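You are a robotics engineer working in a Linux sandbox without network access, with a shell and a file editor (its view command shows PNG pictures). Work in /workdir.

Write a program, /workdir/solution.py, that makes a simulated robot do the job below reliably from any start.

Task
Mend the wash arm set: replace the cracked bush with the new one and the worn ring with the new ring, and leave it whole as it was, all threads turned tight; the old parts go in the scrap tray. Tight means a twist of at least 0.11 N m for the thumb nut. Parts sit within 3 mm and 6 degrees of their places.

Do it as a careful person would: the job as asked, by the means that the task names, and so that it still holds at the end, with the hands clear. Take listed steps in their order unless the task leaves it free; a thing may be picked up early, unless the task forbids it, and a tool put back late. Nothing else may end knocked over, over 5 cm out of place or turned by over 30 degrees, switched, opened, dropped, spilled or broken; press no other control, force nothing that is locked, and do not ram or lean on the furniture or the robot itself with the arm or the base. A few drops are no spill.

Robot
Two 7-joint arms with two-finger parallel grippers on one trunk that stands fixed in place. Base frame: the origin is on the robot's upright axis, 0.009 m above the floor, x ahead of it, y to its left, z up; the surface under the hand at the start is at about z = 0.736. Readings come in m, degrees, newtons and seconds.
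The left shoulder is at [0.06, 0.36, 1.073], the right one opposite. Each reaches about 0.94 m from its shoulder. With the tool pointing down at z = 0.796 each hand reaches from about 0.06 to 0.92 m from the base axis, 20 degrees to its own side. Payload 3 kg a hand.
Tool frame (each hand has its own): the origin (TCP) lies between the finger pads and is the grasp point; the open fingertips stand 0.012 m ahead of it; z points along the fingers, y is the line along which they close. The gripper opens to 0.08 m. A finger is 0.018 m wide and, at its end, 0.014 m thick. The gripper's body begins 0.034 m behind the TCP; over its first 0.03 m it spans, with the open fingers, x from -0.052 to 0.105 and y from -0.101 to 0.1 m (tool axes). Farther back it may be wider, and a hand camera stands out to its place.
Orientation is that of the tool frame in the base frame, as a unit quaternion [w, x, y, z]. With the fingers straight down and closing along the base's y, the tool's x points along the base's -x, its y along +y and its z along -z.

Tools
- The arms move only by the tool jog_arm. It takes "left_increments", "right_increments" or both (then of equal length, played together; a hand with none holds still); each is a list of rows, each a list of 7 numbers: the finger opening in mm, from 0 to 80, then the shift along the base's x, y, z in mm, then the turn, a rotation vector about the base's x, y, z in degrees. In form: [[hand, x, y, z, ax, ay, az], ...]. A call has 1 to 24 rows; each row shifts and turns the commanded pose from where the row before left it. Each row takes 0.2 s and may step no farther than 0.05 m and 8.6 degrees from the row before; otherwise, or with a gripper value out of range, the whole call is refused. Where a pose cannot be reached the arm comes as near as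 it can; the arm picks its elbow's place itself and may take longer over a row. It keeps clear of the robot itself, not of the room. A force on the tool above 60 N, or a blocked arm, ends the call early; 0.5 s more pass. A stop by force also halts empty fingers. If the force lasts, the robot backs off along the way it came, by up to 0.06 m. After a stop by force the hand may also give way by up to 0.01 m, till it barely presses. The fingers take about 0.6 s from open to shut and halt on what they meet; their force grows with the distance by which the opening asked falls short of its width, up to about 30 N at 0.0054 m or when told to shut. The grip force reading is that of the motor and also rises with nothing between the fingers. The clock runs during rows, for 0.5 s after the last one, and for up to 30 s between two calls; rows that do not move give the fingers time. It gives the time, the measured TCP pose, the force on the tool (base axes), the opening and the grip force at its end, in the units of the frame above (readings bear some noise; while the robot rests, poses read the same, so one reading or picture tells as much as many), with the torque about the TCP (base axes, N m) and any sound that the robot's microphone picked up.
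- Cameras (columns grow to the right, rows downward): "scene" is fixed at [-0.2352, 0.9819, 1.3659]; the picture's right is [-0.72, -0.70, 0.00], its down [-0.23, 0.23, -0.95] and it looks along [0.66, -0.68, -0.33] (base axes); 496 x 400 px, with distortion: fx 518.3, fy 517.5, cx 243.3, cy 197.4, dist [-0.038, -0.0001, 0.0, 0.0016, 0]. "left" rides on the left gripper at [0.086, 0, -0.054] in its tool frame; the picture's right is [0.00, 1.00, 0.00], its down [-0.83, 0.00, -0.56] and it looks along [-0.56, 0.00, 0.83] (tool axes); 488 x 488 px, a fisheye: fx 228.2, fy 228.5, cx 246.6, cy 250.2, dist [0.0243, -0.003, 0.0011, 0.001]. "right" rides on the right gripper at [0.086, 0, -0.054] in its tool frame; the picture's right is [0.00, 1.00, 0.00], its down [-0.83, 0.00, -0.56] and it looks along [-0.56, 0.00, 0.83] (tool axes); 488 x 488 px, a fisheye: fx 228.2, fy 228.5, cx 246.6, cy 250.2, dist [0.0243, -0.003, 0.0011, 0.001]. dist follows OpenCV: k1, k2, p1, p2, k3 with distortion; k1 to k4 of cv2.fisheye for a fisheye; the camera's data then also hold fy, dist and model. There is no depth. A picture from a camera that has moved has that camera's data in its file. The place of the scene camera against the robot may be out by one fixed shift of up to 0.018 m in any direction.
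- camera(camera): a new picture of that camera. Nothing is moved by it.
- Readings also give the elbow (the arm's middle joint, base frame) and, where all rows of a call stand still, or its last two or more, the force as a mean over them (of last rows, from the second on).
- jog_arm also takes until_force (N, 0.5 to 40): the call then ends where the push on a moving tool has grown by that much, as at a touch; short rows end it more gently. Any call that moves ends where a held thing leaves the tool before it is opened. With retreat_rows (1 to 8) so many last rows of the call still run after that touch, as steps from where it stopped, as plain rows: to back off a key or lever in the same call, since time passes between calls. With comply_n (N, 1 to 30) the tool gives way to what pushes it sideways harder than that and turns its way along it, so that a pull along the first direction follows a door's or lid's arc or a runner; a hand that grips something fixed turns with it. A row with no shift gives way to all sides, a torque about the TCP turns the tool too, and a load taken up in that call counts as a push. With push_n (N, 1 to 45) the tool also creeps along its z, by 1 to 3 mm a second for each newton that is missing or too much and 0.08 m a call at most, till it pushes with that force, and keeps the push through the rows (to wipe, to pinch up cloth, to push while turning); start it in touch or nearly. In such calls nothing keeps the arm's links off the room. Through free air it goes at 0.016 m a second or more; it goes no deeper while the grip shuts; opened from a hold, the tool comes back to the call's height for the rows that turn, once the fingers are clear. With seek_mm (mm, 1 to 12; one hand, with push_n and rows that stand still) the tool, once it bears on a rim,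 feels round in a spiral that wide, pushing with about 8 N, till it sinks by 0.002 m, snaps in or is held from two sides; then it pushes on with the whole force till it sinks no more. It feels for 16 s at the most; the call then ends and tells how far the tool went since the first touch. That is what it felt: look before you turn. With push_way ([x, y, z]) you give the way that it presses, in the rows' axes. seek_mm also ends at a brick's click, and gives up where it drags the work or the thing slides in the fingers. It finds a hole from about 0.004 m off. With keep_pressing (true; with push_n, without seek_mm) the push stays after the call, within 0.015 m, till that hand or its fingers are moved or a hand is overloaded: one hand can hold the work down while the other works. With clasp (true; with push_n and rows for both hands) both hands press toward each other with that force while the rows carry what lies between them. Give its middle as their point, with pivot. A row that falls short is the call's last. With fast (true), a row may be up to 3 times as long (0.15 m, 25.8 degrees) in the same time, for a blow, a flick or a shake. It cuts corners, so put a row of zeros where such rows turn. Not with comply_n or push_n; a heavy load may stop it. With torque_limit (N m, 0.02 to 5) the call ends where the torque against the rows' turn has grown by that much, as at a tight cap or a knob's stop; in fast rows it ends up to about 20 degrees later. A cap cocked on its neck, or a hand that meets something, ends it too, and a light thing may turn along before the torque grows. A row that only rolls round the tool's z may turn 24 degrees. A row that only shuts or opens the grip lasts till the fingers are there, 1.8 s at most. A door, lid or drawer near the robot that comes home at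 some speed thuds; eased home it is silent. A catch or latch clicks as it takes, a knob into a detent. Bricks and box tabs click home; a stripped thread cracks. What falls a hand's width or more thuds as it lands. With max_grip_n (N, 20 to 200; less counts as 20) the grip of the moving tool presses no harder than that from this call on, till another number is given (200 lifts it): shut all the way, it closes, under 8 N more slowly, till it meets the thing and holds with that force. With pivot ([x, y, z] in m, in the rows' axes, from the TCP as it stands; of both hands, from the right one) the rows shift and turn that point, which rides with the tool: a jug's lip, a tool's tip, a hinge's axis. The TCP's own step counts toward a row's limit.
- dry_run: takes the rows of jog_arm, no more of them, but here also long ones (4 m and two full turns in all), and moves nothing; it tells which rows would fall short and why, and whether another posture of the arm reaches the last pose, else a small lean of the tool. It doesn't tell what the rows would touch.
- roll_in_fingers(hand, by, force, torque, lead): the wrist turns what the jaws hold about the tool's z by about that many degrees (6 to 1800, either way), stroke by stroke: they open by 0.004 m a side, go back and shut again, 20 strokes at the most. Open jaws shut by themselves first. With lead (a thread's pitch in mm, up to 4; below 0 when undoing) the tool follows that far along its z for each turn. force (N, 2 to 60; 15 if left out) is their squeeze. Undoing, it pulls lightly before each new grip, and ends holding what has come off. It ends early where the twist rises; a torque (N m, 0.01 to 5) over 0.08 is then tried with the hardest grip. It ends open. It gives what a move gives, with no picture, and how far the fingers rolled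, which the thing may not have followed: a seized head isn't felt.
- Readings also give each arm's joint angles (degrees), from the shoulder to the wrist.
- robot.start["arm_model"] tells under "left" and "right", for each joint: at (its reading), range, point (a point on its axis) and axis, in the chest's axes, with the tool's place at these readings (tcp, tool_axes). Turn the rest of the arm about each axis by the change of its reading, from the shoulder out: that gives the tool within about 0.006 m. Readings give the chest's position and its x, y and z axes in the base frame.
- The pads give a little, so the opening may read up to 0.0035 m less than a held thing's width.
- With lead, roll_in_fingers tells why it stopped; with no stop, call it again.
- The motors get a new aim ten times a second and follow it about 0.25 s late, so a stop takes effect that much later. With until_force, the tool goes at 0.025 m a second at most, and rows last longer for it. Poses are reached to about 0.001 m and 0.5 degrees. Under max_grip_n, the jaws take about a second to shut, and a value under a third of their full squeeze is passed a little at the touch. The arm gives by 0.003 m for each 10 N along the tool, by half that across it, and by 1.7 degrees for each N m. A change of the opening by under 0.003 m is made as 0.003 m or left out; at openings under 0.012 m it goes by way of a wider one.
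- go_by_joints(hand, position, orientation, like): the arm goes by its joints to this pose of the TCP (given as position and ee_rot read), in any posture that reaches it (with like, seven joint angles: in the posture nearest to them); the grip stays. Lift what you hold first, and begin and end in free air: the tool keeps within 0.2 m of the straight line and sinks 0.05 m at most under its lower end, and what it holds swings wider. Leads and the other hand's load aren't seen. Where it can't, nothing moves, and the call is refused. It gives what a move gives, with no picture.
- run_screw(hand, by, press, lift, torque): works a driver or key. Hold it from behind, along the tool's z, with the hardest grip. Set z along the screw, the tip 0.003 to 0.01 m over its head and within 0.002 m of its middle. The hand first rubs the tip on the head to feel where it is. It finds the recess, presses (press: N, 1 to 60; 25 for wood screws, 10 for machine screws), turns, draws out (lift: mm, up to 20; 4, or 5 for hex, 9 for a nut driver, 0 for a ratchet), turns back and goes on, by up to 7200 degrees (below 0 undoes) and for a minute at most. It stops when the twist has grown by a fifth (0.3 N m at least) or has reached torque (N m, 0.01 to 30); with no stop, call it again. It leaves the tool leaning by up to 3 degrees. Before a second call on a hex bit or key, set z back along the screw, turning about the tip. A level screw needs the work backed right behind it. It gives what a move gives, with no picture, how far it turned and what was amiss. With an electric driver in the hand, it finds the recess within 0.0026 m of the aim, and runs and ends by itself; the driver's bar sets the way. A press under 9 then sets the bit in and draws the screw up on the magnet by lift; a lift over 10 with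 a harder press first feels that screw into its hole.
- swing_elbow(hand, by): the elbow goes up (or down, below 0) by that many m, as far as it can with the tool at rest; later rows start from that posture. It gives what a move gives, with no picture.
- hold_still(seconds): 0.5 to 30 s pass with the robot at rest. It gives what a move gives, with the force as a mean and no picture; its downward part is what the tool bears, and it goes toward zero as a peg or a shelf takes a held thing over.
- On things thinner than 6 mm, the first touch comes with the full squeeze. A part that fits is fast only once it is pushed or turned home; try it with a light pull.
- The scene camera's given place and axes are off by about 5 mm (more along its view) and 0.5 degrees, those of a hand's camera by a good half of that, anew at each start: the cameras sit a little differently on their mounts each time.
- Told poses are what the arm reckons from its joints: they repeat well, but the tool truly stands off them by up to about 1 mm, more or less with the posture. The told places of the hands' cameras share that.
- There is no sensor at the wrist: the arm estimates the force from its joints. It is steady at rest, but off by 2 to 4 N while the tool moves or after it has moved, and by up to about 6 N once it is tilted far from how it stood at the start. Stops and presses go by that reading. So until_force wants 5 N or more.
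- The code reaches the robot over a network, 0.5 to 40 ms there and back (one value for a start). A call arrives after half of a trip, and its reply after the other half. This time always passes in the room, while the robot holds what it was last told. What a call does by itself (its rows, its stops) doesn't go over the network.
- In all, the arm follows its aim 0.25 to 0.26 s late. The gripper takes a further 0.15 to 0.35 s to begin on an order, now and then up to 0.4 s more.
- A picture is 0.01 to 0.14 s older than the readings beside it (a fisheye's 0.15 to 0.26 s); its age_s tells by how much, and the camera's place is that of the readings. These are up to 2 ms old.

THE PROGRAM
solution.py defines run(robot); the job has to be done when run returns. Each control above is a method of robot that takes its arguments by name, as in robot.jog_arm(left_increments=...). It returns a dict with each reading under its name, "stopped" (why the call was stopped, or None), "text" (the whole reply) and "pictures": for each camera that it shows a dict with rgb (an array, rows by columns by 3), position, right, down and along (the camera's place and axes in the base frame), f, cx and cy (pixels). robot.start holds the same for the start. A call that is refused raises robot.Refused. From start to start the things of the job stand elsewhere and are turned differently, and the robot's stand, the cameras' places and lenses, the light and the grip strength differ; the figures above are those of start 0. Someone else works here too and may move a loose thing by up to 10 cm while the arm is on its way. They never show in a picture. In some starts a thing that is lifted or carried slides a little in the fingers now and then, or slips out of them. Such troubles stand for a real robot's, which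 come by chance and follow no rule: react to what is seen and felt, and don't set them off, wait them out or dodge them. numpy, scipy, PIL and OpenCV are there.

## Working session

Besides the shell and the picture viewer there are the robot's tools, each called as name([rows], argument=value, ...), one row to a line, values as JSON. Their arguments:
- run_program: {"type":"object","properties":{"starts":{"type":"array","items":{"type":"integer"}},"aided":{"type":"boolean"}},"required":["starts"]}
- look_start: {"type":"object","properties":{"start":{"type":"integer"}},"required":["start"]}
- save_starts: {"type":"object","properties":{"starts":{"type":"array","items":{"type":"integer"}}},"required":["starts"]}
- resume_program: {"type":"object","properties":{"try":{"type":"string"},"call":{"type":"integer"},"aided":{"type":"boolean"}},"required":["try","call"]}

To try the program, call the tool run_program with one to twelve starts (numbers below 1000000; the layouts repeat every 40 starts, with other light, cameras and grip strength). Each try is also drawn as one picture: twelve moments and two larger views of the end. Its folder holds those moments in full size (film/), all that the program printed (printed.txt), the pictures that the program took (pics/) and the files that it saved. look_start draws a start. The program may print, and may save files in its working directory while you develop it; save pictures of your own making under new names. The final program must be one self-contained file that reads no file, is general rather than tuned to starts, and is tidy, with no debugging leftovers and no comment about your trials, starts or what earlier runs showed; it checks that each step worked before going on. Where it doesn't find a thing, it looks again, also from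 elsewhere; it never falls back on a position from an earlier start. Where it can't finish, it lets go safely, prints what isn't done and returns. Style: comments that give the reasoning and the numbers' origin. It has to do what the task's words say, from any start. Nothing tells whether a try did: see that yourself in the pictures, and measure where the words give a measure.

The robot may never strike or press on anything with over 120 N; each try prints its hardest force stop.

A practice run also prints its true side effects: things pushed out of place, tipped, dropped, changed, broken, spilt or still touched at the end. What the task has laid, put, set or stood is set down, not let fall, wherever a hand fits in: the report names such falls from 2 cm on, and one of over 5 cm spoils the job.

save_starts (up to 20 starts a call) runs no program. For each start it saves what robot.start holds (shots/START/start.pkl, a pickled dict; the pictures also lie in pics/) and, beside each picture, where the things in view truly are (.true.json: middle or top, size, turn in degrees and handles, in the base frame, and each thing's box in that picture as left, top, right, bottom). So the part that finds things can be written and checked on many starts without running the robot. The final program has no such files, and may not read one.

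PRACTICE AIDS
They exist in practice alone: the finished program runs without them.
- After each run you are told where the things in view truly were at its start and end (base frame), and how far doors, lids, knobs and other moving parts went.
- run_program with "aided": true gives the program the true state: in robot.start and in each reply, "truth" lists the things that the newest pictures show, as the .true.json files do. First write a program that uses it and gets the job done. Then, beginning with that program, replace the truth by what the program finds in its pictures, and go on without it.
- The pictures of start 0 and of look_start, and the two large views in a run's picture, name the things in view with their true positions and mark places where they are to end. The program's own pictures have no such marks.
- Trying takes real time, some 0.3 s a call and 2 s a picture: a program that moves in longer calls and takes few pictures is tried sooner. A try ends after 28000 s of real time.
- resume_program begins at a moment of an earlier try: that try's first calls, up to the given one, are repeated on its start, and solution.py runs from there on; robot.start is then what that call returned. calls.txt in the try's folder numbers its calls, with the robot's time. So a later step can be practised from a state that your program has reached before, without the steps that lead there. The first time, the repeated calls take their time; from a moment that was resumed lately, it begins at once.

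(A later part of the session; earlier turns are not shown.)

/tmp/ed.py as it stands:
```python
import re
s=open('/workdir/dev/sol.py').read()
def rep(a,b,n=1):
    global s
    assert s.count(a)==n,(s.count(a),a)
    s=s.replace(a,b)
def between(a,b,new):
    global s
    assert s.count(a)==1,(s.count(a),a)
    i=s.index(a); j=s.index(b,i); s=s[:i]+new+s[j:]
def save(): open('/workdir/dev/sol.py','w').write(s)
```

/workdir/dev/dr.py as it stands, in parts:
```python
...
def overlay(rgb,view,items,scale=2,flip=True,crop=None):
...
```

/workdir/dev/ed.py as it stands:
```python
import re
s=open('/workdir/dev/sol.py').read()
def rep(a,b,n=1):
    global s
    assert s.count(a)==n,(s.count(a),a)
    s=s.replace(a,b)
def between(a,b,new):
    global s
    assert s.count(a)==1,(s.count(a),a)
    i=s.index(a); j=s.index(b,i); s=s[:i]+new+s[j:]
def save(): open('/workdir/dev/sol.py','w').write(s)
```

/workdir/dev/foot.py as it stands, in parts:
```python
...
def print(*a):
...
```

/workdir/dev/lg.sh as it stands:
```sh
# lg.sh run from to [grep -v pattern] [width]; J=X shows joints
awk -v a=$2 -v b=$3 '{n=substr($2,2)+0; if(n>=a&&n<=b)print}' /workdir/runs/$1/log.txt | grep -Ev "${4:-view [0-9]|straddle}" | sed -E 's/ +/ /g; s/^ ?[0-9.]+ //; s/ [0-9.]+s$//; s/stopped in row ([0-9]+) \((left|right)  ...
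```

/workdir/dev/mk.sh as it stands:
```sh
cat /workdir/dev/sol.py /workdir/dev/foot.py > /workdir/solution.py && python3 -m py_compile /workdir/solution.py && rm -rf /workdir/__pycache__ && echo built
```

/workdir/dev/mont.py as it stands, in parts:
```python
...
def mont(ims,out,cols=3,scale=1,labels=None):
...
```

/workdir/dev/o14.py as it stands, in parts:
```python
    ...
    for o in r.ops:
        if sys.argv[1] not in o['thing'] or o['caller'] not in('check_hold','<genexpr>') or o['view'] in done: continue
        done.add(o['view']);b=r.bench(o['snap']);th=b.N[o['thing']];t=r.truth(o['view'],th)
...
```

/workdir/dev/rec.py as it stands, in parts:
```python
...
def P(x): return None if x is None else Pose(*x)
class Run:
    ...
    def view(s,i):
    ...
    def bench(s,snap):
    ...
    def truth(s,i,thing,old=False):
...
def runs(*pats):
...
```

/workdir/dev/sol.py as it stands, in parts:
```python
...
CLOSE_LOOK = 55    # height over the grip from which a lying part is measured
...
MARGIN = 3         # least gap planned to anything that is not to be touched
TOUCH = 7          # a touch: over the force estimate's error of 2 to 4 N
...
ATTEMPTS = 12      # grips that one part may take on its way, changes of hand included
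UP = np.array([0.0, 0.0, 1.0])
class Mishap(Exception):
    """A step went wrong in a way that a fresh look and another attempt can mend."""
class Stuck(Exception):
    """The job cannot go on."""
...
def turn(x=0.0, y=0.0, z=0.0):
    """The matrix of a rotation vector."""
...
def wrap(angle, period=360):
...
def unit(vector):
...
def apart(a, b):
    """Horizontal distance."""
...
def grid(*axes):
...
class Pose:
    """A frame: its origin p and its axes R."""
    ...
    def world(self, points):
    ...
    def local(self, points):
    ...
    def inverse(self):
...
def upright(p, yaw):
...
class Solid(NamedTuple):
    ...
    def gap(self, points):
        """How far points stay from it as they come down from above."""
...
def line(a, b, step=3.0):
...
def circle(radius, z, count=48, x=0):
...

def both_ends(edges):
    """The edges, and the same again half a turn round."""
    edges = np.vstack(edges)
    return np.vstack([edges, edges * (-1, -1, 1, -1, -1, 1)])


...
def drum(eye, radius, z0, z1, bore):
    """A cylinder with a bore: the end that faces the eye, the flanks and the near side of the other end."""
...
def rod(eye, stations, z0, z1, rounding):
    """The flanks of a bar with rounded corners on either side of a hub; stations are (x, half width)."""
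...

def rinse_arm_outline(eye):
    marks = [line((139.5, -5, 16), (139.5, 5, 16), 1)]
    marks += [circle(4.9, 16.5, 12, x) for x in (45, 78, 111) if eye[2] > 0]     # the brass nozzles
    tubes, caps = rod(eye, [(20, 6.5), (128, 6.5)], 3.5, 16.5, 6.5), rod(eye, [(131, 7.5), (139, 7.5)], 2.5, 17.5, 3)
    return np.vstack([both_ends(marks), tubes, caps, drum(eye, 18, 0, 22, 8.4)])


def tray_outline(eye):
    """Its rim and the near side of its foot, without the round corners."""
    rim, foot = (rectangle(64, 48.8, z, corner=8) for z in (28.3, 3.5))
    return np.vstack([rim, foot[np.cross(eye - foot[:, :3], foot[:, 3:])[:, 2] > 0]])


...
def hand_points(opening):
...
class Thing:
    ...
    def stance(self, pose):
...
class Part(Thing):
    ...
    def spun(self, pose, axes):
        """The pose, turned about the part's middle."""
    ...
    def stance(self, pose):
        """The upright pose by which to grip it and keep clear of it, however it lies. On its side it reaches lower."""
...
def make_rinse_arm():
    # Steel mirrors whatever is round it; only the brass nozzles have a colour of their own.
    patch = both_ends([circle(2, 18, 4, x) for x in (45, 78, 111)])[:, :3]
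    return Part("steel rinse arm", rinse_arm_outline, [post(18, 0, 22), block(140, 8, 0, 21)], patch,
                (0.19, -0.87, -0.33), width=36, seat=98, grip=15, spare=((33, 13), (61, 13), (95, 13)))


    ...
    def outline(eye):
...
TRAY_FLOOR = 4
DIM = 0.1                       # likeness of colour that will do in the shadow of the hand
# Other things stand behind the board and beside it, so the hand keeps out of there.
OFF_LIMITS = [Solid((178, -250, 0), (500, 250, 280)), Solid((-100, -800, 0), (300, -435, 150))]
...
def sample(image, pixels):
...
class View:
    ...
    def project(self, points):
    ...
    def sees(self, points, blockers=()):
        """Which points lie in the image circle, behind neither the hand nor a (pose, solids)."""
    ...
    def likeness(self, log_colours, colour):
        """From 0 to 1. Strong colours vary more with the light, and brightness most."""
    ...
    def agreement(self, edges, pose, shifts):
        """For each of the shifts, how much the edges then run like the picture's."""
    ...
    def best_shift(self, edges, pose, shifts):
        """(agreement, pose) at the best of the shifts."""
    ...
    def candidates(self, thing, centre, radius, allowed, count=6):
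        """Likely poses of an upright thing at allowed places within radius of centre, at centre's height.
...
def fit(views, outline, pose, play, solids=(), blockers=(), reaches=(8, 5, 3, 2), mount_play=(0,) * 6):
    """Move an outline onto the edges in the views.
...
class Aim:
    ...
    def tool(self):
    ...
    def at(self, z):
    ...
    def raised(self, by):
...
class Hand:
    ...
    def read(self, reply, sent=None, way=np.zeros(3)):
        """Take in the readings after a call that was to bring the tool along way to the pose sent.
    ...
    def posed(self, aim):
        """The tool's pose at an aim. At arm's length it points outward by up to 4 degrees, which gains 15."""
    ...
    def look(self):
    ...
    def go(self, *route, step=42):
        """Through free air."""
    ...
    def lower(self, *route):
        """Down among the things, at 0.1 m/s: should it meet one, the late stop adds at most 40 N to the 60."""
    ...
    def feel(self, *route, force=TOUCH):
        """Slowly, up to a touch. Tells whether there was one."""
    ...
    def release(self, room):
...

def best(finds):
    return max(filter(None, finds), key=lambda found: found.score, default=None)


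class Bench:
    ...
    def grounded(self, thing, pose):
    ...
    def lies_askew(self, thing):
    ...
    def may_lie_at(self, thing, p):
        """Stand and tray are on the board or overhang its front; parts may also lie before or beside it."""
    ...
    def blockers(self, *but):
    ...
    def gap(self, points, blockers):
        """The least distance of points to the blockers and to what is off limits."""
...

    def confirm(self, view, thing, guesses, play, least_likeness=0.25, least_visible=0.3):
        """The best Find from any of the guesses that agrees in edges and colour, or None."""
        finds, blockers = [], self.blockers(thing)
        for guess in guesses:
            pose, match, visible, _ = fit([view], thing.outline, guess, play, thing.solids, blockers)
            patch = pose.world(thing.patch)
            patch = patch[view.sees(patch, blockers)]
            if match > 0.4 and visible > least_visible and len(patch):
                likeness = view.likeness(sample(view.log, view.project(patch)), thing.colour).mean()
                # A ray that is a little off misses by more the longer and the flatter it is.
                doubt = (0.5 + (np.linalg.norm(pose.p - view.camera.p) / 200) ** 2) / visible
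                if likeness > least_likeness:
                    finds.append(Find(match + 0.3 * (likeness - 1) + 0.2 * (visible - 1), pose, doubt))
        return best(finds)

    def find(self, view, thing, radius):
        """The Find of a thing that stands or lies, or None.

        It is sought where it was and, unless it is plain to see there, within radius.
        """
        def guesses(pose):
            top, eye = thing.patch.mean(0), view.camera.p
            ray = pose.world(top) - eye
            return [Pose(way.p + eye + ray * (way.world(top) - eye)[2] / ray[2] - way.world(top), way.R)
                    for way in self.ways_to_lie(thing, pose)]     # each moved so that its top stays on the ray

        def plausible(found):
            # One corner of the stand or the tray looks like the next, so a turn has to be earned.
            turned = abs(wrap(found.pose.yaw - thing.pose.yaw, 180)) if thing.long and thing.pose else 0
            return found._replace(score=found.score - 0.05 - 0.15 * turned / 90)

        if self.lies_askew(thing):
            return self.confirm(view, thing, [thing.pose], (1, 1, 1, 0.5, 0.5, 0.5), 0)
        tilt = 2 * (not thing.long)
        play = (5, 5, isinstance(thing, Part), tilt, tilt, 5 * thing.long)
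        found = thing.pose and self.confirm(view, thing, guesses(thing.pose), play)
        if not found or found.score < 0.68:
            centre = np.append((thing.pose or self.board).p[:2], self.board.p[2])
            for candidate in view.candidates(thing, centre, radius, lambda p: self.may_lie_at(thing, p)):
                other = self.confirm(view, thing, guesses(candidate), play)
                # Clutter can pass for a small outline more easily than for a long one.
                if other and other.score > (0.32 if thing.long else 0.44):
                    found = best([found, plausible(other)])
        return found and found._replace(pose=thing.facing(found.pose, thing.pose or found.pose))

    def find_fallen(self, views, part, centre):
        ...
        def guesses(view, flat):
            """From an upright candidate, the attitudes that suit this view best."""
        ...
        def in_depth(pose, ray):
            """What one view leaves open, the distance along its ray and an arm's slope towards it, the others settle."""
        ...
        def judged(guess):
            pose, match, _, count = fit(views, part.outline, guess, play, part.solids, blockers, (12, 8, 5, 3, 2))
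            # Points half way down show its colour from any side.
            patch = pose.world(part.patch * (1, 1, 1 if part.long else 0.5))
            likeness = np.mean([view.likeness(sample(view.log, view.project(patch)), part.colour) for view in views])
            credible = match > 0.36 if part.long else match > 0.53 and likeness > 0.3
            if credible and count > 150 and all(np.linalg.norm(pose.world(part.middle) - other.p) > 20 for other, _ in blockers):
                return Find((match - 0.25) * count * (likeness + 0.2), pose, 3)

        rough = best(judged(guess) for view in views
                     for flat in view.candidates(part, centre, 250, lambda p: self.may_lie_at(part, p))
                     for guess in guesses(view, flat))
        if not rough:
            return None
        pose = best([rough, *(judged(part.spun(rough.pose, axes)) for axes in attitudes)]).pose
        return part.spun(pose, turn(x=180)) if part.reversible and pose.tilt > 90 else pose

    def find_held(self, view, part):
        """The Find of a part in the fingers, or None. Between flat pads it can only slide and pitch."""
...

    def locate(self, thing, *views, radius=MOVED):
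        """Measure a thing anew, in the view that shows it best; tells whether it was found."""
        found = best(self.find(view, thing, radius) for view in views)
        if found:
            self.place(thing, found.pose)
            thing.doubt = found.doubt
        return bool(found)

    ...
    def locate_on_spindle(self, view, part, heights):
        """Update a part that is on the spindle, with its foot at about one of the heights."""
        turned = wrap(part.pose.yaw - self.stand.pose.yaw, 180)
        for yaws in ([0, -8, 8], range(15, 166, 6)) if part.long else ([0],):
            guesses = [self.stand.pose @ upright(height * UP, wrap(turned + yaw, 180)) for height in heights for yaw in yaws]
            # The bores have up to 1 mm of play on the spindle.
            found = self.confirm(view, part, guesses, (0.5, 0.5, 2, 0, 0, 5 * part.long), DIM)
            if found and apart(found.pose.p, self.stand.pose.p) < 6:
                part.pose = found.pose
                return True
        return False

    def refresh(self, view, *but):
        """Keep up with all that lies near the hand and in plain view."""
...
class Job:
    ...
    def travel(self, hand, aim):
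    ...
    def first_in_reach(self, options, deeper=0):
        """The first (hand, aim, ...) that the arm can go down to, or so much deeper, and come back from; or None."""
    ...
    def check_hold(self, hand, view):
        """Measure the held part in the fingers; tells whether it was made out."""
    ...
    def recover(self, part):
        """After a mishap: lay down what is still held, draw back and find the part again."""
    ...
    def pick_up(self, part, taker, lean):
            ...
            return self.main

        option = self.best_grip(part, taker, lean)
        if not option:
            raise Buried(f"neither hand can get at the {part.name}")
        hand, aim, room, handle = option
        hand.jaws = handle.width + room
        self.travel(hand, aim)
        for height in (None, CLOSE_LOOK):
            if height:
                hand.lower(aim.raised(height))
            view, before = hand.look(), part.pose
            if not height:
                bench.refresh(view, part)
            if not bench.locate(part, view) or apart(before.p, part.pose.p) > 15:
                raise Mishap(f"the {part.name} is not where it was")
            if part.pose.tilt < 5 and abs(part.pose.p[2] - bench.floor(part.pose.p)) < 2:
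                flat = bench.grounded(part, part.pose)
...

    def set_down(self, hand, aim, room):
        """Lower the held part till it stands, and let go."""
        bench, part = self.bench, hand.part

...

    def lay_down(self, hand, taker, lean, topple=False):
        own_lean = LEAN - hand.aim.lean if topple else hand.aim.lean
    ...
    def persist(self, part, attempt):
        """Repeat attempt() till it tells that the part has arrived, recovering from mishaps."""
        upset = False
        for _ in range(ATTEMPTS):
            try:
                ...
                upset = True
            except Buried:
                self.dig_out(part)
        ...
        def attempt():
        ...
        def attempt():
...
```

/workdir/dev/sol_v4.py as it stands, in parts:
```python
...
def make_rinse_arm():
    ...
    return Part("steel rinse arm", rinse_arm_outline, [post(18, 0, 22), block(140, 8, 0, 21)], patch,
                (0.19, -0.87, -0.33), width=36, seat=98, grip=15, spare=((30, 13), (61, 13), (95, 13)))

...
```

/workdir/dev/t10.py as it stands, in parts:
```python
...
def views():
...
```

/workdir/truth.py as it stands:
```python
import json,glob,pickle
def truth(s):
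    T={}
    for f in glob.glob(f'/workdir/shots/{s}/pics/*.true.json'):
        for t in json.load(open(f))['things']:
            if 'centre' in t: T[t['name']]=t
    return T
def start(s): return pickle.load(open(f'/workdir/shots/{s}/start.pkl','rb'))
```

```bash
cd /workdir/dev && cat > d6.py <<'EOF'
import sys
from rec import *
ims=[];lab=[]
for n,i0 in (('023_start11',171),('023_start9',151),('023_start8',69)):
    r=Run(n);o=[o for o in r.ops if o['caller']=='fallen' and o['views'][:1]==[i0]][0]
    b=r.bench(o['snap']);th=b.N[o['thing']];vs=[r.view(i) for i in o['views']]
    t=r.views[o['views'][-1]]['truth'][th.name];c=1000*np.array(t['centre']);bl=b.blockers(th)
    out=[]
    for roll in (90,-90) if t['tilt']<120 else (0,180):
        R=[]
        for yaw in range(0,180,1):
          for sl in range(-12,13,2):
            g=upright(c,yaw)@Pose(R=turn(y=sl)@turn(x=roll))@Pose(-th.middle)
            if sl==-12: E=[th.outline(g.local(v.camera.p))[::2] for v in vs]
            a=sum(v.agreement(e,g,np.zeros((1,3)))[0] for v,e in zip(vs,E))
            a+=np.mean([v.likeness(sample(v.log,v.project(g.world([(135,0,10),(-135,0,10)]))),(0,0,-1.3)) for v in vs]);R.append((a,yaw,sl,g))
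        R.sort(key=lambda x:-x[0])
        for a,yaw,sl,g in R[:1]:
          for re in ((3,2),(12,8,5,3,2)):
            f=fit(vs,th.outline,g,(5,5,5,10,10,5),th.solids,bl,re)
            lk=np.mean([v.likeness(sample(v.log,v.project(f.pose.world(th.patch))),th.colour) for v in vs])
            cap=np.array([sample(v.log,v.project(f.pose.world([(135,0,10),(-135,0,10)])))-v.grey for v in vs]).reshape(-1,3)
            print(n,round(a,2),yaw,sl,roll,re,round(f.match,2),f.count,round(lk,2),f.pose.world(th.middle)-c,round(f.pose.tilt),f.pose.R[2,0].round(2),cap[:,1],(cap[:,0]-cap[:,1]).mean().round(2),(cap[:,2]-cap[:,1]).mean().round(2));out.append((f.match+lk,f.pose))
    p=max(out,key=lambda x:x[0])[1]
    for v in vs: ims.append(overlay(v.lens['rgb'],v,[(lambda e:th.outline(e)[::2],p,(255,255,0))],2,crop=400));lab.append(n)
    print([ (np.round(x.p-c)[:2],int(wrap(x.yaw-th.stance(p).yaw,180))) for v in vs for x in v.candidates(th,o['centre'],250,lambda p:b.may_lie_at(th,p)) if abs(wrap(x.yaw-th.stance(p).yaw,180))<15])
mont(ims,'/tmp/a.png',3,1,lab)
EOF
python3 d6.py
```

```text
023_start11 1.73 70 10 90 (3, 2) 0.5 705 0.05 [-0.13 -0.5  -0.27] 90 -0.16 [-0.71 -0.84 -0.63 -1.2  -0.07 -0.7 ] -0.02 -0.04
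023_start11 1.73 70 10 90 (12, 8, 5, 3, 2) 0.41 709 0.04 [-2.95  0.09 -3.61] 100 -0.17 [-0.99 -0.83 -0.63 -0.96  0.15 -0.38] -0.16 -0.16
023_start11 1.65 70 12 -90 (3, 2) 0.44 780 0.51 [ 0.2  -0.51 -0.73] 91 -0.22 [-1.09 -0.87 -0.21 -0.95 -0.3  -0.85] -0.02 -0.06
023_start11 1.65 70 12 -90 (12, 8, 5, 3, 2) 0.41 781 0.48 [-1.55 -0.1  -2.08] 85 -0.2 [-0.9  -0.86 -0.15 -1.24 -0.3  -0.83] -0.04 -0.06
[(array([-10., -34.]), 3), (array([-20., -66.]), 3), (array([ 40., 114.]), -2), (array([-18.,   6.]), -8)]
023_start9 1.62 172 0 90 (3, 2) 0.46 843 0.5 [ 0.65 -0.29 -0.33] 90 0.01 [-0.79 -0.37 -0.74 -0.98 -0.98 -0.48] 0.08 -0.01
023_start9 1.62 172 0 90 (12, 8, 5, 3, 2) 0.45 841 0.6 [ 0.62 -0.45 -0.53] 90 -0.03 [-0.78 -0.63 -0.77 -1.12 -0.21 -0.71] 0.08 0.0
023_start9 1.73 171 0 -90 (3, 2) 0.48 842 0.09 [ 0.65 -0.54 -0.46] 89 -0.01 [-0.57 -0.79 -0.76 -1.11 -0.34 -0.45] 0.07 -0.02
023_start9 1.73 171 0 -90 (12, 8, 5, 3, 2) 0.44 814 0.08 [0.95 0.62 0.31] 94 0.07 [-0.51 -0.23 -0.78 -0.24  0.05 -0.  ] 0.09 -0.07
[(array([3., 7.]), 0), (array([35.,  3.]), 0), (array([1., 5.]), 0), (array([35.,  1.]), 0), (array([-31.,  11.]), 0), (array([ 147., -141.]), -10), (array([-31.,  13.]), 0), (array([1., 7.]), 0), (array([33.,  1.]), 0)]
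023_start8 2.16 94 0 0 (3, 2) 0.52 951 0.03 [0.09 0.17 0.77] 2 -0.02 [-0.75 -0.26 -0.23 -0.72 -0.17 -0.77] 0.02 0.01
023_start8 2.16 94 0 0 (12, 8, 5, 3, 2) 0.53 953 0.03 [0.1  0.16 0.69] 2 -0.03 [-0.78 -0.26 -0.28 -0.72 -0.19 -0.78] 0.02 0.0
023_start8 2.49 94 4 180 (3, 2) 0.56 736 0.13 [ 0.05 -0.05  0.39] 178 -0.04 [-0.77 -0.46 -0.3  -0.73 -0.07 -0.81] 0.02 0.02
023_start8 2.49 94 4 180 (12, 8, 5, 3, 2) 0.58 736 0.13 [-0.01  0.27  0.34] 178 -0.02 [-0.74 -0.26 -0.18 -0.72 -0.1  -0.78] 0.01 0.02
[(array([-62.,  87.]), -4), (array([-70.,  99.]), -2)]
```

View /tmp/a.png

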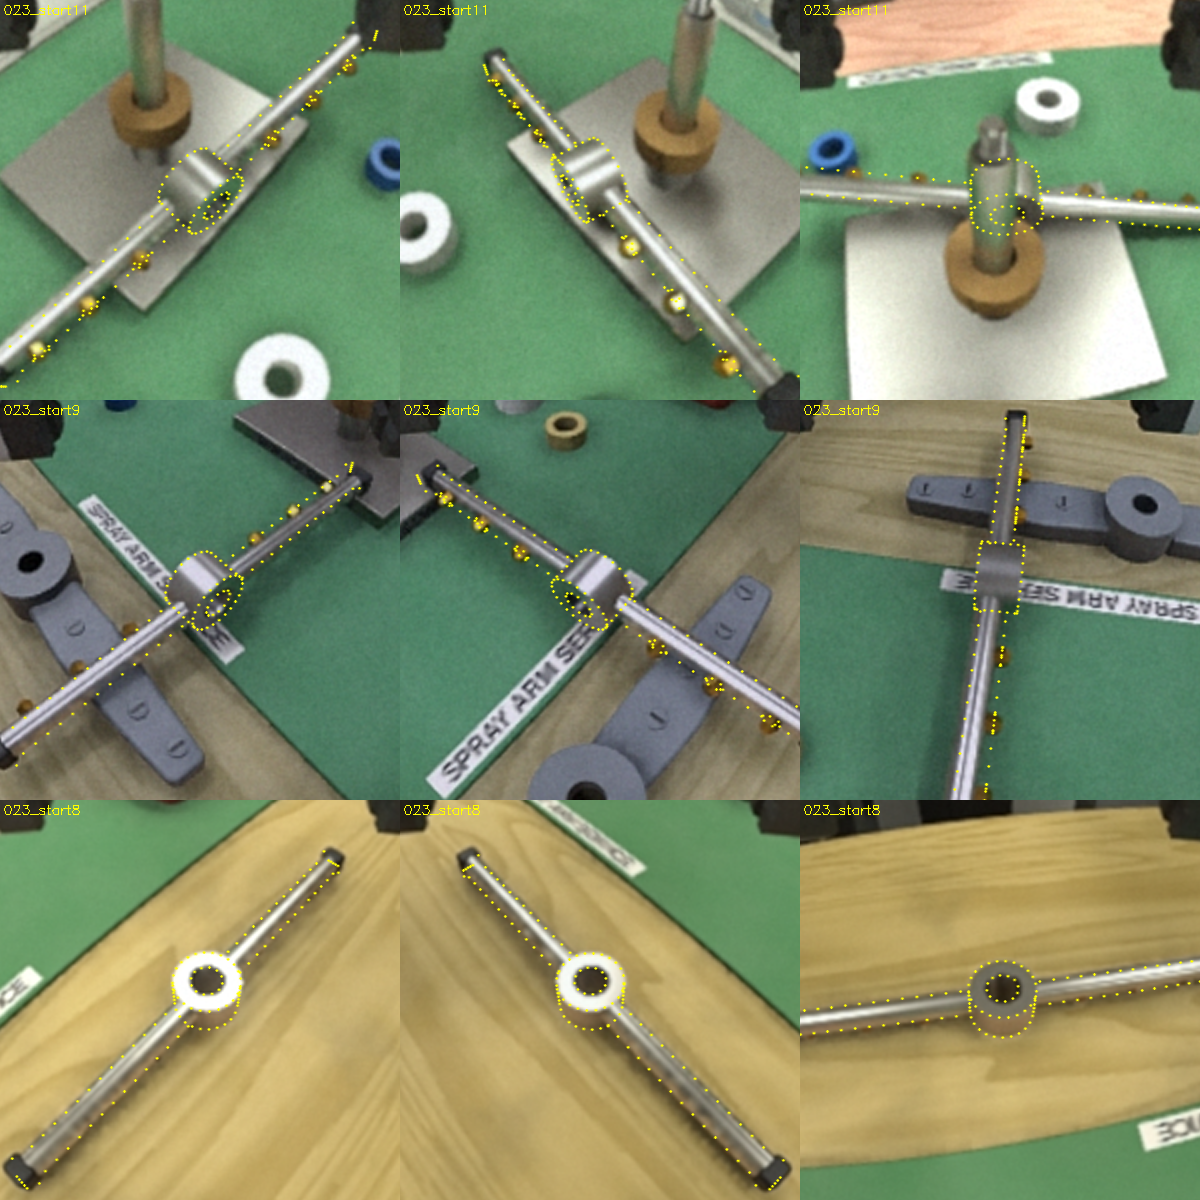

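```bash
cd /workdir/dev && cat > d7.py <<'EOF'
import sys
from rec import *
ims=[];lab=[]
for n,i,sg in (('023_start9',142,1),('023_start9',141,1),('023_start10',76,1),('023_start7',81,1)):
    r=Run(n);b=r.bench(r.views[i]['snap']);th=b.rinse_arm;v=r.view(i)
    p=fit([v],lambda e:drum(e,18,0,22,8.4),th.pose,(2,.3,2,0.2,0,0),reaches=(4,3,2)).pose
    s=8;X,Z=np.meshgrid(np.arange(-20,150,1/s),np.arange(28,-6,-1/s))
    sgn=np.sign(p.local(v.camera.p)[0])
    pts=p.world(np.dstack([X*sgn,0*X,Z]));im=cv2.remap(v.lens['rgb'],np.float32(v.project(pts)),None,cv2.INTER_CUBIC)
    for z in (0,5,10,15,20): im[int((28-z)*s),::6]=(255,255,0)
    for x in range(0,150,10): im[::6,(x+20)*s]=(255,0,255)
    print(n,i,p.local(v.camera.p),p.tilt);ims.append(im)
cv2.imwrite('/tmp/a.png',np.vstack(ims)[...,::-1])
EOF
python3 d7.py
```

```text
023_start9 142 [-127.64 -112.65    9.79] 90.1260986399252
023_start9 141 [-127.66 -201.99    8.96] 90.25098355961622
023_start10 76 [ 118.32 -211.45    9.77] 89.83102651608134
023_start7 81 [-128.81  198.39   -7.01] 93.7939254558636
```

View /tmp/a.png

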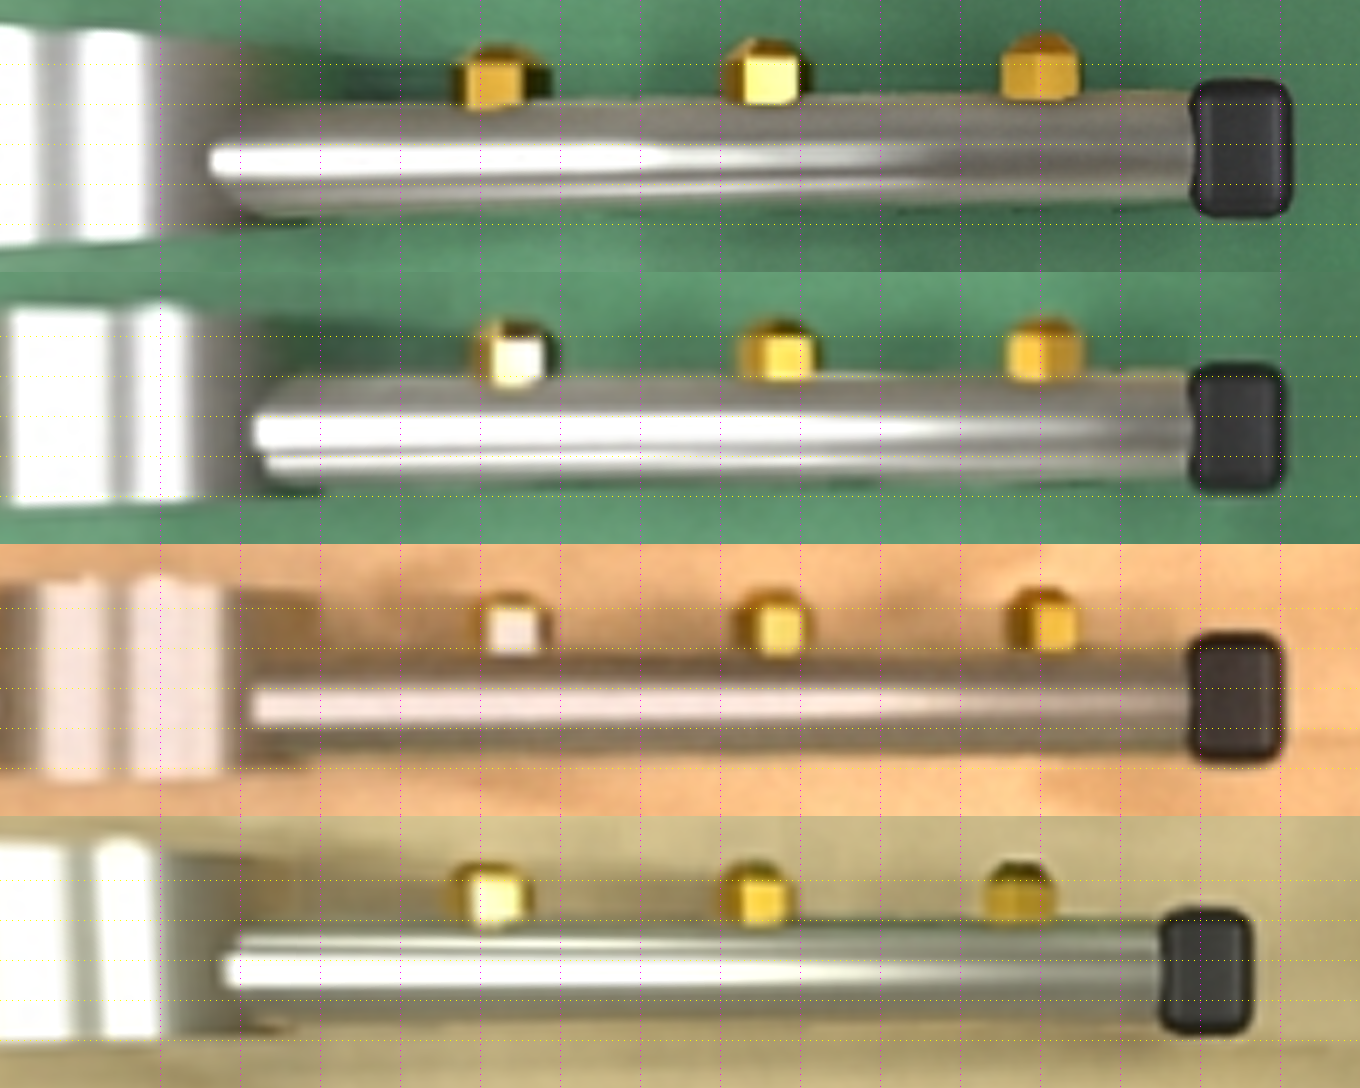

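```bash
cd /workdir/dev && cat > o15.py <<'EOF'
"re-run all recorded confirms of a thing; errors against truth by caller"
import sys
from rec import *
R={}
for r in runs(*sys.argv[2:]):
    for o in r.ops:
        if sys.argv[1] not in o['thing'] or o['caller']=='fallen' or o['result'] is None: continue
        b=r.bench(o['snap']);th=b.N[o['thing']];t=r.truth(o['view'],th)
        if t is None or t.true_tilt>5 or apart(t.p,P(o['result']).p)>5: continue
        v=r.view(o['view'])
        f=b.find_held(v,th) if o['caller']=='find_held' else b.confirm(v,th,[P(g) for g in o['guesses']],o['play'],0.1)
        if not f: print('none',r.name,o['view'],o['caller']);continue
        e=(f.pose.world(th.middle)-t.world(th.middle))@turn(z=v.tool.yaw+180)
        R.setdefault(o['caller'],[]).append([*e,wrap(f.pose.yaw-t.yaw,180),f.pose.tilt,f.score])
for k,a in R.items(): a=np.array(a);print(k,len(a),a.mean(0),a.std(0),a[:,-1].min().round(2))
EOF
python3 o15.py rinse '020*'; cat > /tmp/e3.py <<'EOF'
exec(open('ed.py').read())
between('def rinse_arm_outline(eye):','def tray_outline','''def rinse_arm_outline(eye):
    edges = [drum(eye, 18, 0, 22, 8.4), rod(eye, [(20, 6.5), (128, 6.5)], 1.5, 14.5, 6.5),
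             rod(eye, [(131, 7.7), (139, 7.7)], 0.3, 15.7, 7.7)]
    near = 6.7 * unit((eye - 8 * UP) * (0, 1, 1))
    for end in (139.7, -139.7):         # from beyond it, the far side of an end cap stands out
        middle, half = (end, 0, 8) + near * np.sign(1 - eye[0] / end), 0.6 * np.cross(near, (1, 0, 0))
        edges.append(line(middle - half, middle + half, 1))
    edges += [ball(eye, (side * x, 0, 17.5), 4.8) for x in (45, 78, 111) for side in (1, -1) if near[2] > -4]    # the nozzles
    return np.vstack(edges)


''')
rep('''def both_ends(edges):''','''def ball(eye, centre, radius):
    ray = unit(eye - centre)
    across = unit(np.cross(ray, (1, 0, 0)))
    return circle(radius, 0, 12) @ np.kron(np.eye(2), [across, np.cross(ray, across), ray]) + (*centre, 0, 0, 0)


def both_ends(edges):''')
save()
EOF
python3 /tmp/e3.py; python3 o15.py rinse '020*'; (OMP_NUM_THREADS=1 python3 d5.py rinse '023_start1*' > /tmp/o2 2>&1 &) ; OMP_NUM_THREADS=1 timeout 500 python3 d5.py rinse '023_start[4-9]'; cat /tmp/o2
```

```text
locate_on_spindle 50 [-0.03 -0.01  0.06  0.05  0.    0.44] [0.52 0.42 0.8  0.41 0.   0.07] 0.24
find_held 49 [-0.09 -0.06  0.22  0.18  0.49  0.44] [0.51 0.39 0.41 0.41 0.35 0.07] 0.17
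find 200 [0.02 0.15 0.04 0.11 0.   0.49] [0.86 0.68 0.52 0.69 0.   0.1 ] 0.25
pick_up 26 [-0.07  0.16  0.32  0.02  0.    0.43] [0.56 0.48 0.32 0.51 0.   0.06] 0.25
none 020_start65 69 find_held
locate_on_spindle 50 [ 0.01 -0.02  0.33  0.02  0.    0.47] [0.47 0.42 0.54 0.46 0.   0.08] 0.23
find_held 48 [-0.22 -0.04  0.19  0.17  0.36  0.44] [0.49 0.39 0.43 0.49 0.24 0.07] 0.28
find 200 [-0.05  0.13  0.23  0.05  0.    0.48] [1.21 0.66 0.48 0.75 0.   0.09] 0.22
pick_up 26 [-0.05  0.15  0.33  0.04  0.    0.45] [0.57 0.48 0.33 0.53 0.   0.06] 0.29
start8 74 steel rinse arm  e1/t179 -> ok
start8 90 steel rinse arm  NONE -> ok
start8 93 steel rinse arm  ok -> e15/t26
start9 151 steel rinse arm  e5/t30 -> ok
start9 156 steel rinse arm  e5/t81 -> ok
ok 22 time 8.240206276928937 9.083141088485718
start11 171 steel rinse arm  e16/t20 -> ok
start11 176 steel rinse arm  e13/t72 -> ok
start11 182 steel rinse arm  e24/t25 -> ok
start11 187 steel rinse arm  e13/t69 -> e8/t69
start11 193 steel rinse arm  e23/t25 -> ok
start11 198 steel rinse arm  e30/t36 -> e9/t71
start11 204 steel rinse arm  e20/t32 -> e21/t70
start11 209 steel rinse arm  e162/t51 -> e5/t68
start11 212 steel rinse arm  e14/t80 -> ok
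start11 215 steel rinse arm  e32/t23 -> e4/t76
start11 220 steel rinse arm  e22/t36 -> e6/t71
start11 226 steel rinse arm  e36/t38 -> e26/t72
start11 232 steel rinse arm  e23/t27 -> e9/t75
ok 6 time 7.959742131986116 8.24942398071289
```

```bash
cd /workdir/dev && cat > /tmp/e4.py <<'EOF'
exec(open('ed.py').read())
between('        rough = best(judged(guess) for view in views','    def locate(self','''        found = best(judged(guess) for view in views
                     for flat in view.candidates(part, centre, 250, lambda p: self.may_lie_at(part, p))
                     for guess in guesses(view, flat))
        if not found:
            return None
        for view in views:      # once the place is known, every attitude gets another chance there
            ray = unit(view.camera.p - found.pose.p)
            found = best([found, *(judged(in_depth(part.spun(found.pose, axes), ray)) for axes in attitudes)])
        return part.spun(found.pose, turn(x=180 * (part.reversible and found.pose.tilt > 90)))

    def find_held(self, view, part):
        """The Find of a part in the fingers, or None. Between flat pads it can only slide and pitch."""
        def shows_pitch(pose):      # the leaning hand sees a round part nearly along its axis, where it does not
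            eye = pose.local(view.camera.p)
            return part.long or np.hypot(*eye[:2]) > 0.5 * eye[2]

        def slid(pose):
            edges = part.outline(pose.local(view.camera.p))
            return view.best_shift(edges[view.sees(part.pose.world(edges[:, :3]), [(part.pose, part.solids)])], pose, slides)

        def measured(pose):         # the hand hides two thirds of the wash arm
            play = (3, 0.3, 3, 0.5, 8 if shows_pitch(pose) else 0.5, 1.5 * part.long)
            return self.confirm(view, part, [pose], play, DIM, least_visible=0.2)

        slides = grid(np.arange(-9, 10, 1.5), [0], np.arange(-6, 19, 1.5)) @ view.tool.R.T
        hold = view.tool.inverse() @ part.pose
        pitched = [view.tool @ Pose(R=turn(y=pitch)) @ hold for pitch in range(-48, 49, 3)]
        trials = sorted(map(slid, [part.pose, *filter(shows_pitch, pitched)]), key=lambda trial: -trial[0])
        stayed, moved = measured(part.pose), best(measured(pose) for _, pose in trials[:8])
        return moved if moved and not (stayed and stayed.score > moved.score - 0.03) else stayed

''')
rep('spare=((33, 13), (61, 13), (95, 13))','spare=((30, 13), (61, 13), (95, 13))')
save()
EOF
python3 /tmp/e4.py; sed -i "s/o\['caller'\] not in('check_hold','<genexpr>')/o['caller'] not in('find_held','measured')/" o14.py; (OMP_NUM_THREADS=1 python3 d5.py rinse '023_start1*' > /tmp/o2 2>&1 &) ; OMP_NUM_THREADS=1 python3 o14.py '' '020*' | cut -c1-150; cat /tmp/o2
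```

```text
020_start58 29 grey wash arm [-0.03  0.93  3.8 ] 0 0.8 0.44
020_start64 31 cracked bush [-1.35  0.31  0.58] 0 20.4 0.68
020_start65 56 thumb nut [ 1.59 -0.42 -2.95] 180 1.8 0.28
none 020_start65 69 1
020_start77 24 grey wash arm [ 0.81 -0.18  2.12] 0 0.5 0.44
thumb nut 23 [-0.85 -0.06 -0.32  0.39  0.67] [0.51 0.26 0.5  0.16 0.06] 0.57
steel rinse arm 24 [-0.22 -0.04  0.19  0.36  0.44] [0.49 0.39 0.43 0.24 0.07] 0.28
worn ring 19 [-0.4  -0.   -0.19  0.29  0.65] [0.56 0.33 0.42 0.32 0.07] 0.47
cracked bush 23 [-0.26  0.01 -0.05  0.17  0.66] [0.41 0.43 0.31 0.32 0.06] 0.44
new bush 12 [-0.12  0.35  0.16  0.01  0.73] [0.43 0.27 0.42 0.56 0.05] 0.64
grey wash arm 24 [ 0.06 -0.06 -0.03  0.26  0.44] [0.56 0.41 0.38 0.14 0.06] 0.24
new ring 16 [-0.49 -0.   -0.35  0.57  0.63] [0.45 0.36 0.38 0.45 0.06] 0.51
0.21250119111309312
```

```bash
cd /workdir/dev && cat > /tmp/e5.py <<'EOF'
exec(open('ed.py').read())
between('        def shows_pitch(pose):','        def slid(pose):','''        def shows_pitch(pose):      # a small one does not where the leaning hand sees a round part along its axis
            eyes = [each.local(view.camera.p) for each in (pose, part.pose)]
            return part.long or any(np.hypot(x, y) > 0.5 * z for x, y, z in eyes)

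''')
rep('''            play = (3, 0.3, 3, 0.5, 8 if shows_pitch(pose) else 0.5, 1.5 * part.long)
            return self.confirm(view, part, [pose], play, DIM, least_visible=0.2)
''','''            play = (3, 0.3, 3, 0.5, 8 if shows_pitch(pose) else 0.5, 1.5 * part.long)
            found = self.confirm(view, part, [pose], play, DIM, least_visible=0.2)
            return found if found and shows_pitch(found.pose) >= shows_pitch(pose) else None
''')
# set_down way out
between('    def set_down(self, hand, aim, room):','    def lay_down(','''    def set_down(self, hand, room, anyhow):
        """Lower the held part till it stands, and let go; tells whether it did. If it stands too high, then only anyhow."""
        bench, part = self.bench, hand.part
        above, floor = hand.aim, bench.floor(part.pose.p)

        def clearance():
            return part.pose.world(part.points)[:, 2].min() - floor

        part.places.append(part.pose.p)
        hand.lower(above.raised(14 - clearance()))
        for _ in range(3):
            # The fingertips touch at the latest. A tipped part is pressed till it turns level between them.
            touched = hand.feel(above.at(floor + 7), force=TOUCH if part.pose.tilt < 5 else 2 * TOUCH)
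            if touched and clearance() > 4:     # a false touch, unless the part has slid down
                self.check_hold(hand, hand.look())
            stands = touched and clearance() < 4
            if stands:
                break
        if not (stands or anyhow):
            return False
        hand.release(room)
        part.pose = bench.grounded(part, part.pose)
        hand.go(above)
        if not bench.locate(part, hand.look()):
            part.dropped |= not stands
            raise Mishap(f"the {part.name} is not where it was laid")
        return True

    def carry_to(self, hand, places, room):
        """Set the held part down at the first of places(); tells whether any was in reach."""
        bench, part = self.bench, hand.part
        tried = len(part.places)
        for _ in range(ATTEMPTS):
            option = self.first_in_reach(islice(places(), 30), deeper=12)
            if not option:
                return False
            self.travel(hand, option[1])
            view, floor = hand.look(), bench.floor(part.pose.p)
            self.check_hold(hand, view)
            bench.refresh(view, part)
            aim = hand.aim.raised(floor - part.pose.p[2])
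            points = hand.posed(aim).world(np.vstack([hand.hold.world(part.points), hand_points(hand.span + room)]))
            free = floor == bench.floor(part.pose.p) and bench.gap(points, bench.blockers(part)) > MARGIN / 2
            # If it stands too high at a second place as well, it hangs lower in the fingers than it looks.
            if free and self.set_down(hand, room, anyhow=len(part.places) > tried):
                return True
        raise Stuck("things do not stay in their places")

''')
rep('''        for height in (None, CLOSE_LOOK):
''','''        # One view more tells nothing new of a part that lies askew.
        for height in () if bench.lies_askew(part) else (None, CLOSE_LOOK):
''')
between('''        upset = False
        for _ in range(ATTEMPTS):''','''            except Buried:''','''        upset, mishaps = False, []
        for _ in range(ATTEMPTS):
            try:
                if upset:
                    self.recover(part)
                upset = False
                if attempt():
                    return
            except Mishap as mishap:
                print(f"Trying again: {mishap}.")
                part.dropped |= str(mishap) in mishaps      # then it may not lie as it seems to
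                upset, mishaps = True, mishaps + [str(mishap)]
''')
save()
EOF
python3 /tmp/e5.py; python3 o14.py 'bush' '020*' '023_start6' | cut -c1-150 | head -14;  python3 o14.py 'wash' '023*' | cut -c1-150 | tail -22; cat /tmp/o2; sh lg.sh 020_start65 0 1000 xxx 170 | grep " v69 "
```

```text
023_start6 153 new bush [-1.09  0.14  0.49] 139 40.3 0.67
023_start6 154 new bush [-1.13 -0.47  0.32] 139 40.9 0.72
023_start6 155 new bush [-1.41 -0.4   0.38] 139 41.0 0.71
023_start6 156 new bush [-1.41 -0.45  0.33] 139 40.9 0.72
023_start6 157 new bush [-0.95 -0.56 -0.  ] 139 40.5 0.72
023_start6 158 new bush [-1.11 -0.78  0.45] 139 40.9 0.69
023_start6 159 new bush [-1.26 -0.71  0.51] 139 41.0 0.7
023_start6 160 new bush [-0.67  0.01  0.27] 139 40.9 0.72
023_start6 161 new bush [-0.87 -0.16  0.44] 139 40.4 0.74
023_start6 162 new bush [-0.38 -0.42  0.61] 139 40.7 0.75
023_start6 163 new bush [-0.42 -0.39  0.75] 139 40.6 0.75
023_start6 164 new bush [-0.34 -0.3   0.64] 140 39.8 0.77
023_start6 165 new bush [-0.47 -0.35  0.24] 139 39.9 0.77
023_start6 166 new bush [-1.16 -0.91  0.49] 140 40.1 0.77
023_start10 168 grey wash arm [-0.84 -1.3  10.6 ] 8 8.6 0.3
023_start10 169 grey wash arm [-0.17  0.92  2.2 ] 2 8.2 0.31
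023_start11 33 grey wash arm [ 0.55 -0.3   2.57] 0 0.4 0.5
023_start11 134 grey wash arm [ 0.31 -0.74  3.35] 0 1.0 0.46
023_start4 142 grey wash arm [0.28 0.17 2.67] 5 4.3 0.48
none 023_start6 126 90
023_start7 125 grey wash arm [-0.21  1.96  0.31] 1 0.5 0.3
023_start7 128 grey wash arm [-0.08  0.4   2.35] 1 1.0 0.4
023_start8 164 grey wash arm [-0.04  0.71  2.8 ] 1 3.9 0.33
023_start9 207 grey wash arm [-0.5  -4.45 -2.4 ] 90 0.6 0.16
grey wash arm 72 [-0.03 -0.14  0.2   0.25  0.46] [0.54 0.55 0.51 0.32 0.04] 0.32
0.25172414721512215
start11 171 steel rinse arm  e16/t20 -> ok
#284 see steel rinse arm v69 g1 s 0.17 vis 0.72 [632.2 -30.9 894.9] err [ 0.3 -1. 0.9] yaw 0.2 tilt 0.6/1
#284 see steel rinse arm v69 g8 NONE [(0.37, 0.72), (0.35, 0.75), (0.37, 0.78), (0.33, 0.71), (0.31, 0.86), (0.29, 0.7), (0.21, 0.29), (0.37, 0.51)]
#284 find stand v69 s 0.75 [772.1 -37.3 743.6] err [ 0.1 -0.3 0.1] yaw 0.2
```

```bash
cd /workdir/dev && cat > /tmp/e6.py <<'EOF'
exec(open('ed.py').read())
rep('''DIM = 0.1                       # likeness of colour that will do in the shadow of the hand
''','')
rep('''def best(finds):''','''class Proof(NamedTuple):
    """The least that counts as having seen a thing."""
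    match: float = 0.4
    visible: float = 0.3
    likeness: float = 0.25


SHADED = Proof(likeness=0.1)      # under the hand
HELD = Proof(0.33, 0.2, 0.1)      # in it: it hides two thirds of the wash arm


def best(finds):''')
rep('def confirm(self, view, thing, guesses, play, least_likeness=0.25, least_visible=0.3):','def confirm(self, view, thing, guesses, play, proof=Proof()):')
rep('if match > 0.4 and visible > least_visible and len(patch):','if match > proof.match and visible > proof.visible and len(patch):')
rep('if likeness > least_likeness:','if likeness > proof.likeness:')
rep('(1, 1, 1, 0.5, 0.5, 0.5), 0)','(1, 1, 1, 0.5, 0.5, 0.5), SHADED)')
rep('play, DIM, least_visible=0.2)','play, HELD)')
rep('def measured(pose):         # the hand hides two thirds of the wash arm','def measured(pose):')
rep('5 * part.long), DIM)','5 * part.long), SHADED)')
save()
EOF
python3 /tmp/e6.py; grep -n DIM sol.py; sleep 100; cat /tmp/o2; cat smoke.py | head -50
```

```text
start11 171 steel rinse arm  e16/t20 -> ok
start11 176 steel rinse arm  e13/t72 -> ok
start11 182 steel rinse arm  e24/t25 -> ok
start11 187 steel rinse arm  e13/t69 -> e9/t54
start11 193 steel rinse arm  e23/t25 -> ok
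start11 198 steel rinse arm  e30/t36 -> e6/t55
start11 204 steel rinse arm  e20/t32 -> e21/t70
start11 209 steel rinse arm  e162/t51 -> e7/t54
start11 212 steel rinse arm  e14/t80 -> ok
start11 215 steel rinse arm  e32/t23 -> ok
start11 220 steel rinse arm  e22/t36 -> e3/t27
start11 226 steel rinse arm  e36/t38 -> e28/t72
start11 232 steel rinse arm  e23/t27 -> e13/t67
ok 6 time 9.856322125384683 10.325488805770874
import sys,os;sys.path.insert(0,'/workdir');sys.path.insert(0,'/workdir/dev')
from truth import start
S=start(7);os.makedirs('/tmp/smoke',exist_ok=True);os.chdir('/tmp/smoke')
import solution
class R:
    class Refused(Exception): pass
    start=S
    def jog_arm(s,**k): raise s.Refused('smoke reached the first call')
solution.run(R())
```

```bash
cd /workdir/dev && sh mk.sh && python3 smoke.py
```

```text
built
[0] Stopped: smoke reached the first call. Not done: find the set, the new parts and the tray; take the thumb nut off; take the rinse arm off; put the worn ring in the tray; take the wash arm off; put the cracked bush in the tray; fit the new bush; lay the new ring ready; lay the thumb nut ready; put the wash arm back; fit the new ring; put the rinse arm back; screw the thumb nut on tight; check that the rinse arm is still in line; check that the old parts are still in the tray.
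[0] While taking the left hand away: smoke reached the first call.
[0] While taking the right hand away: smoke reached the first call.
```

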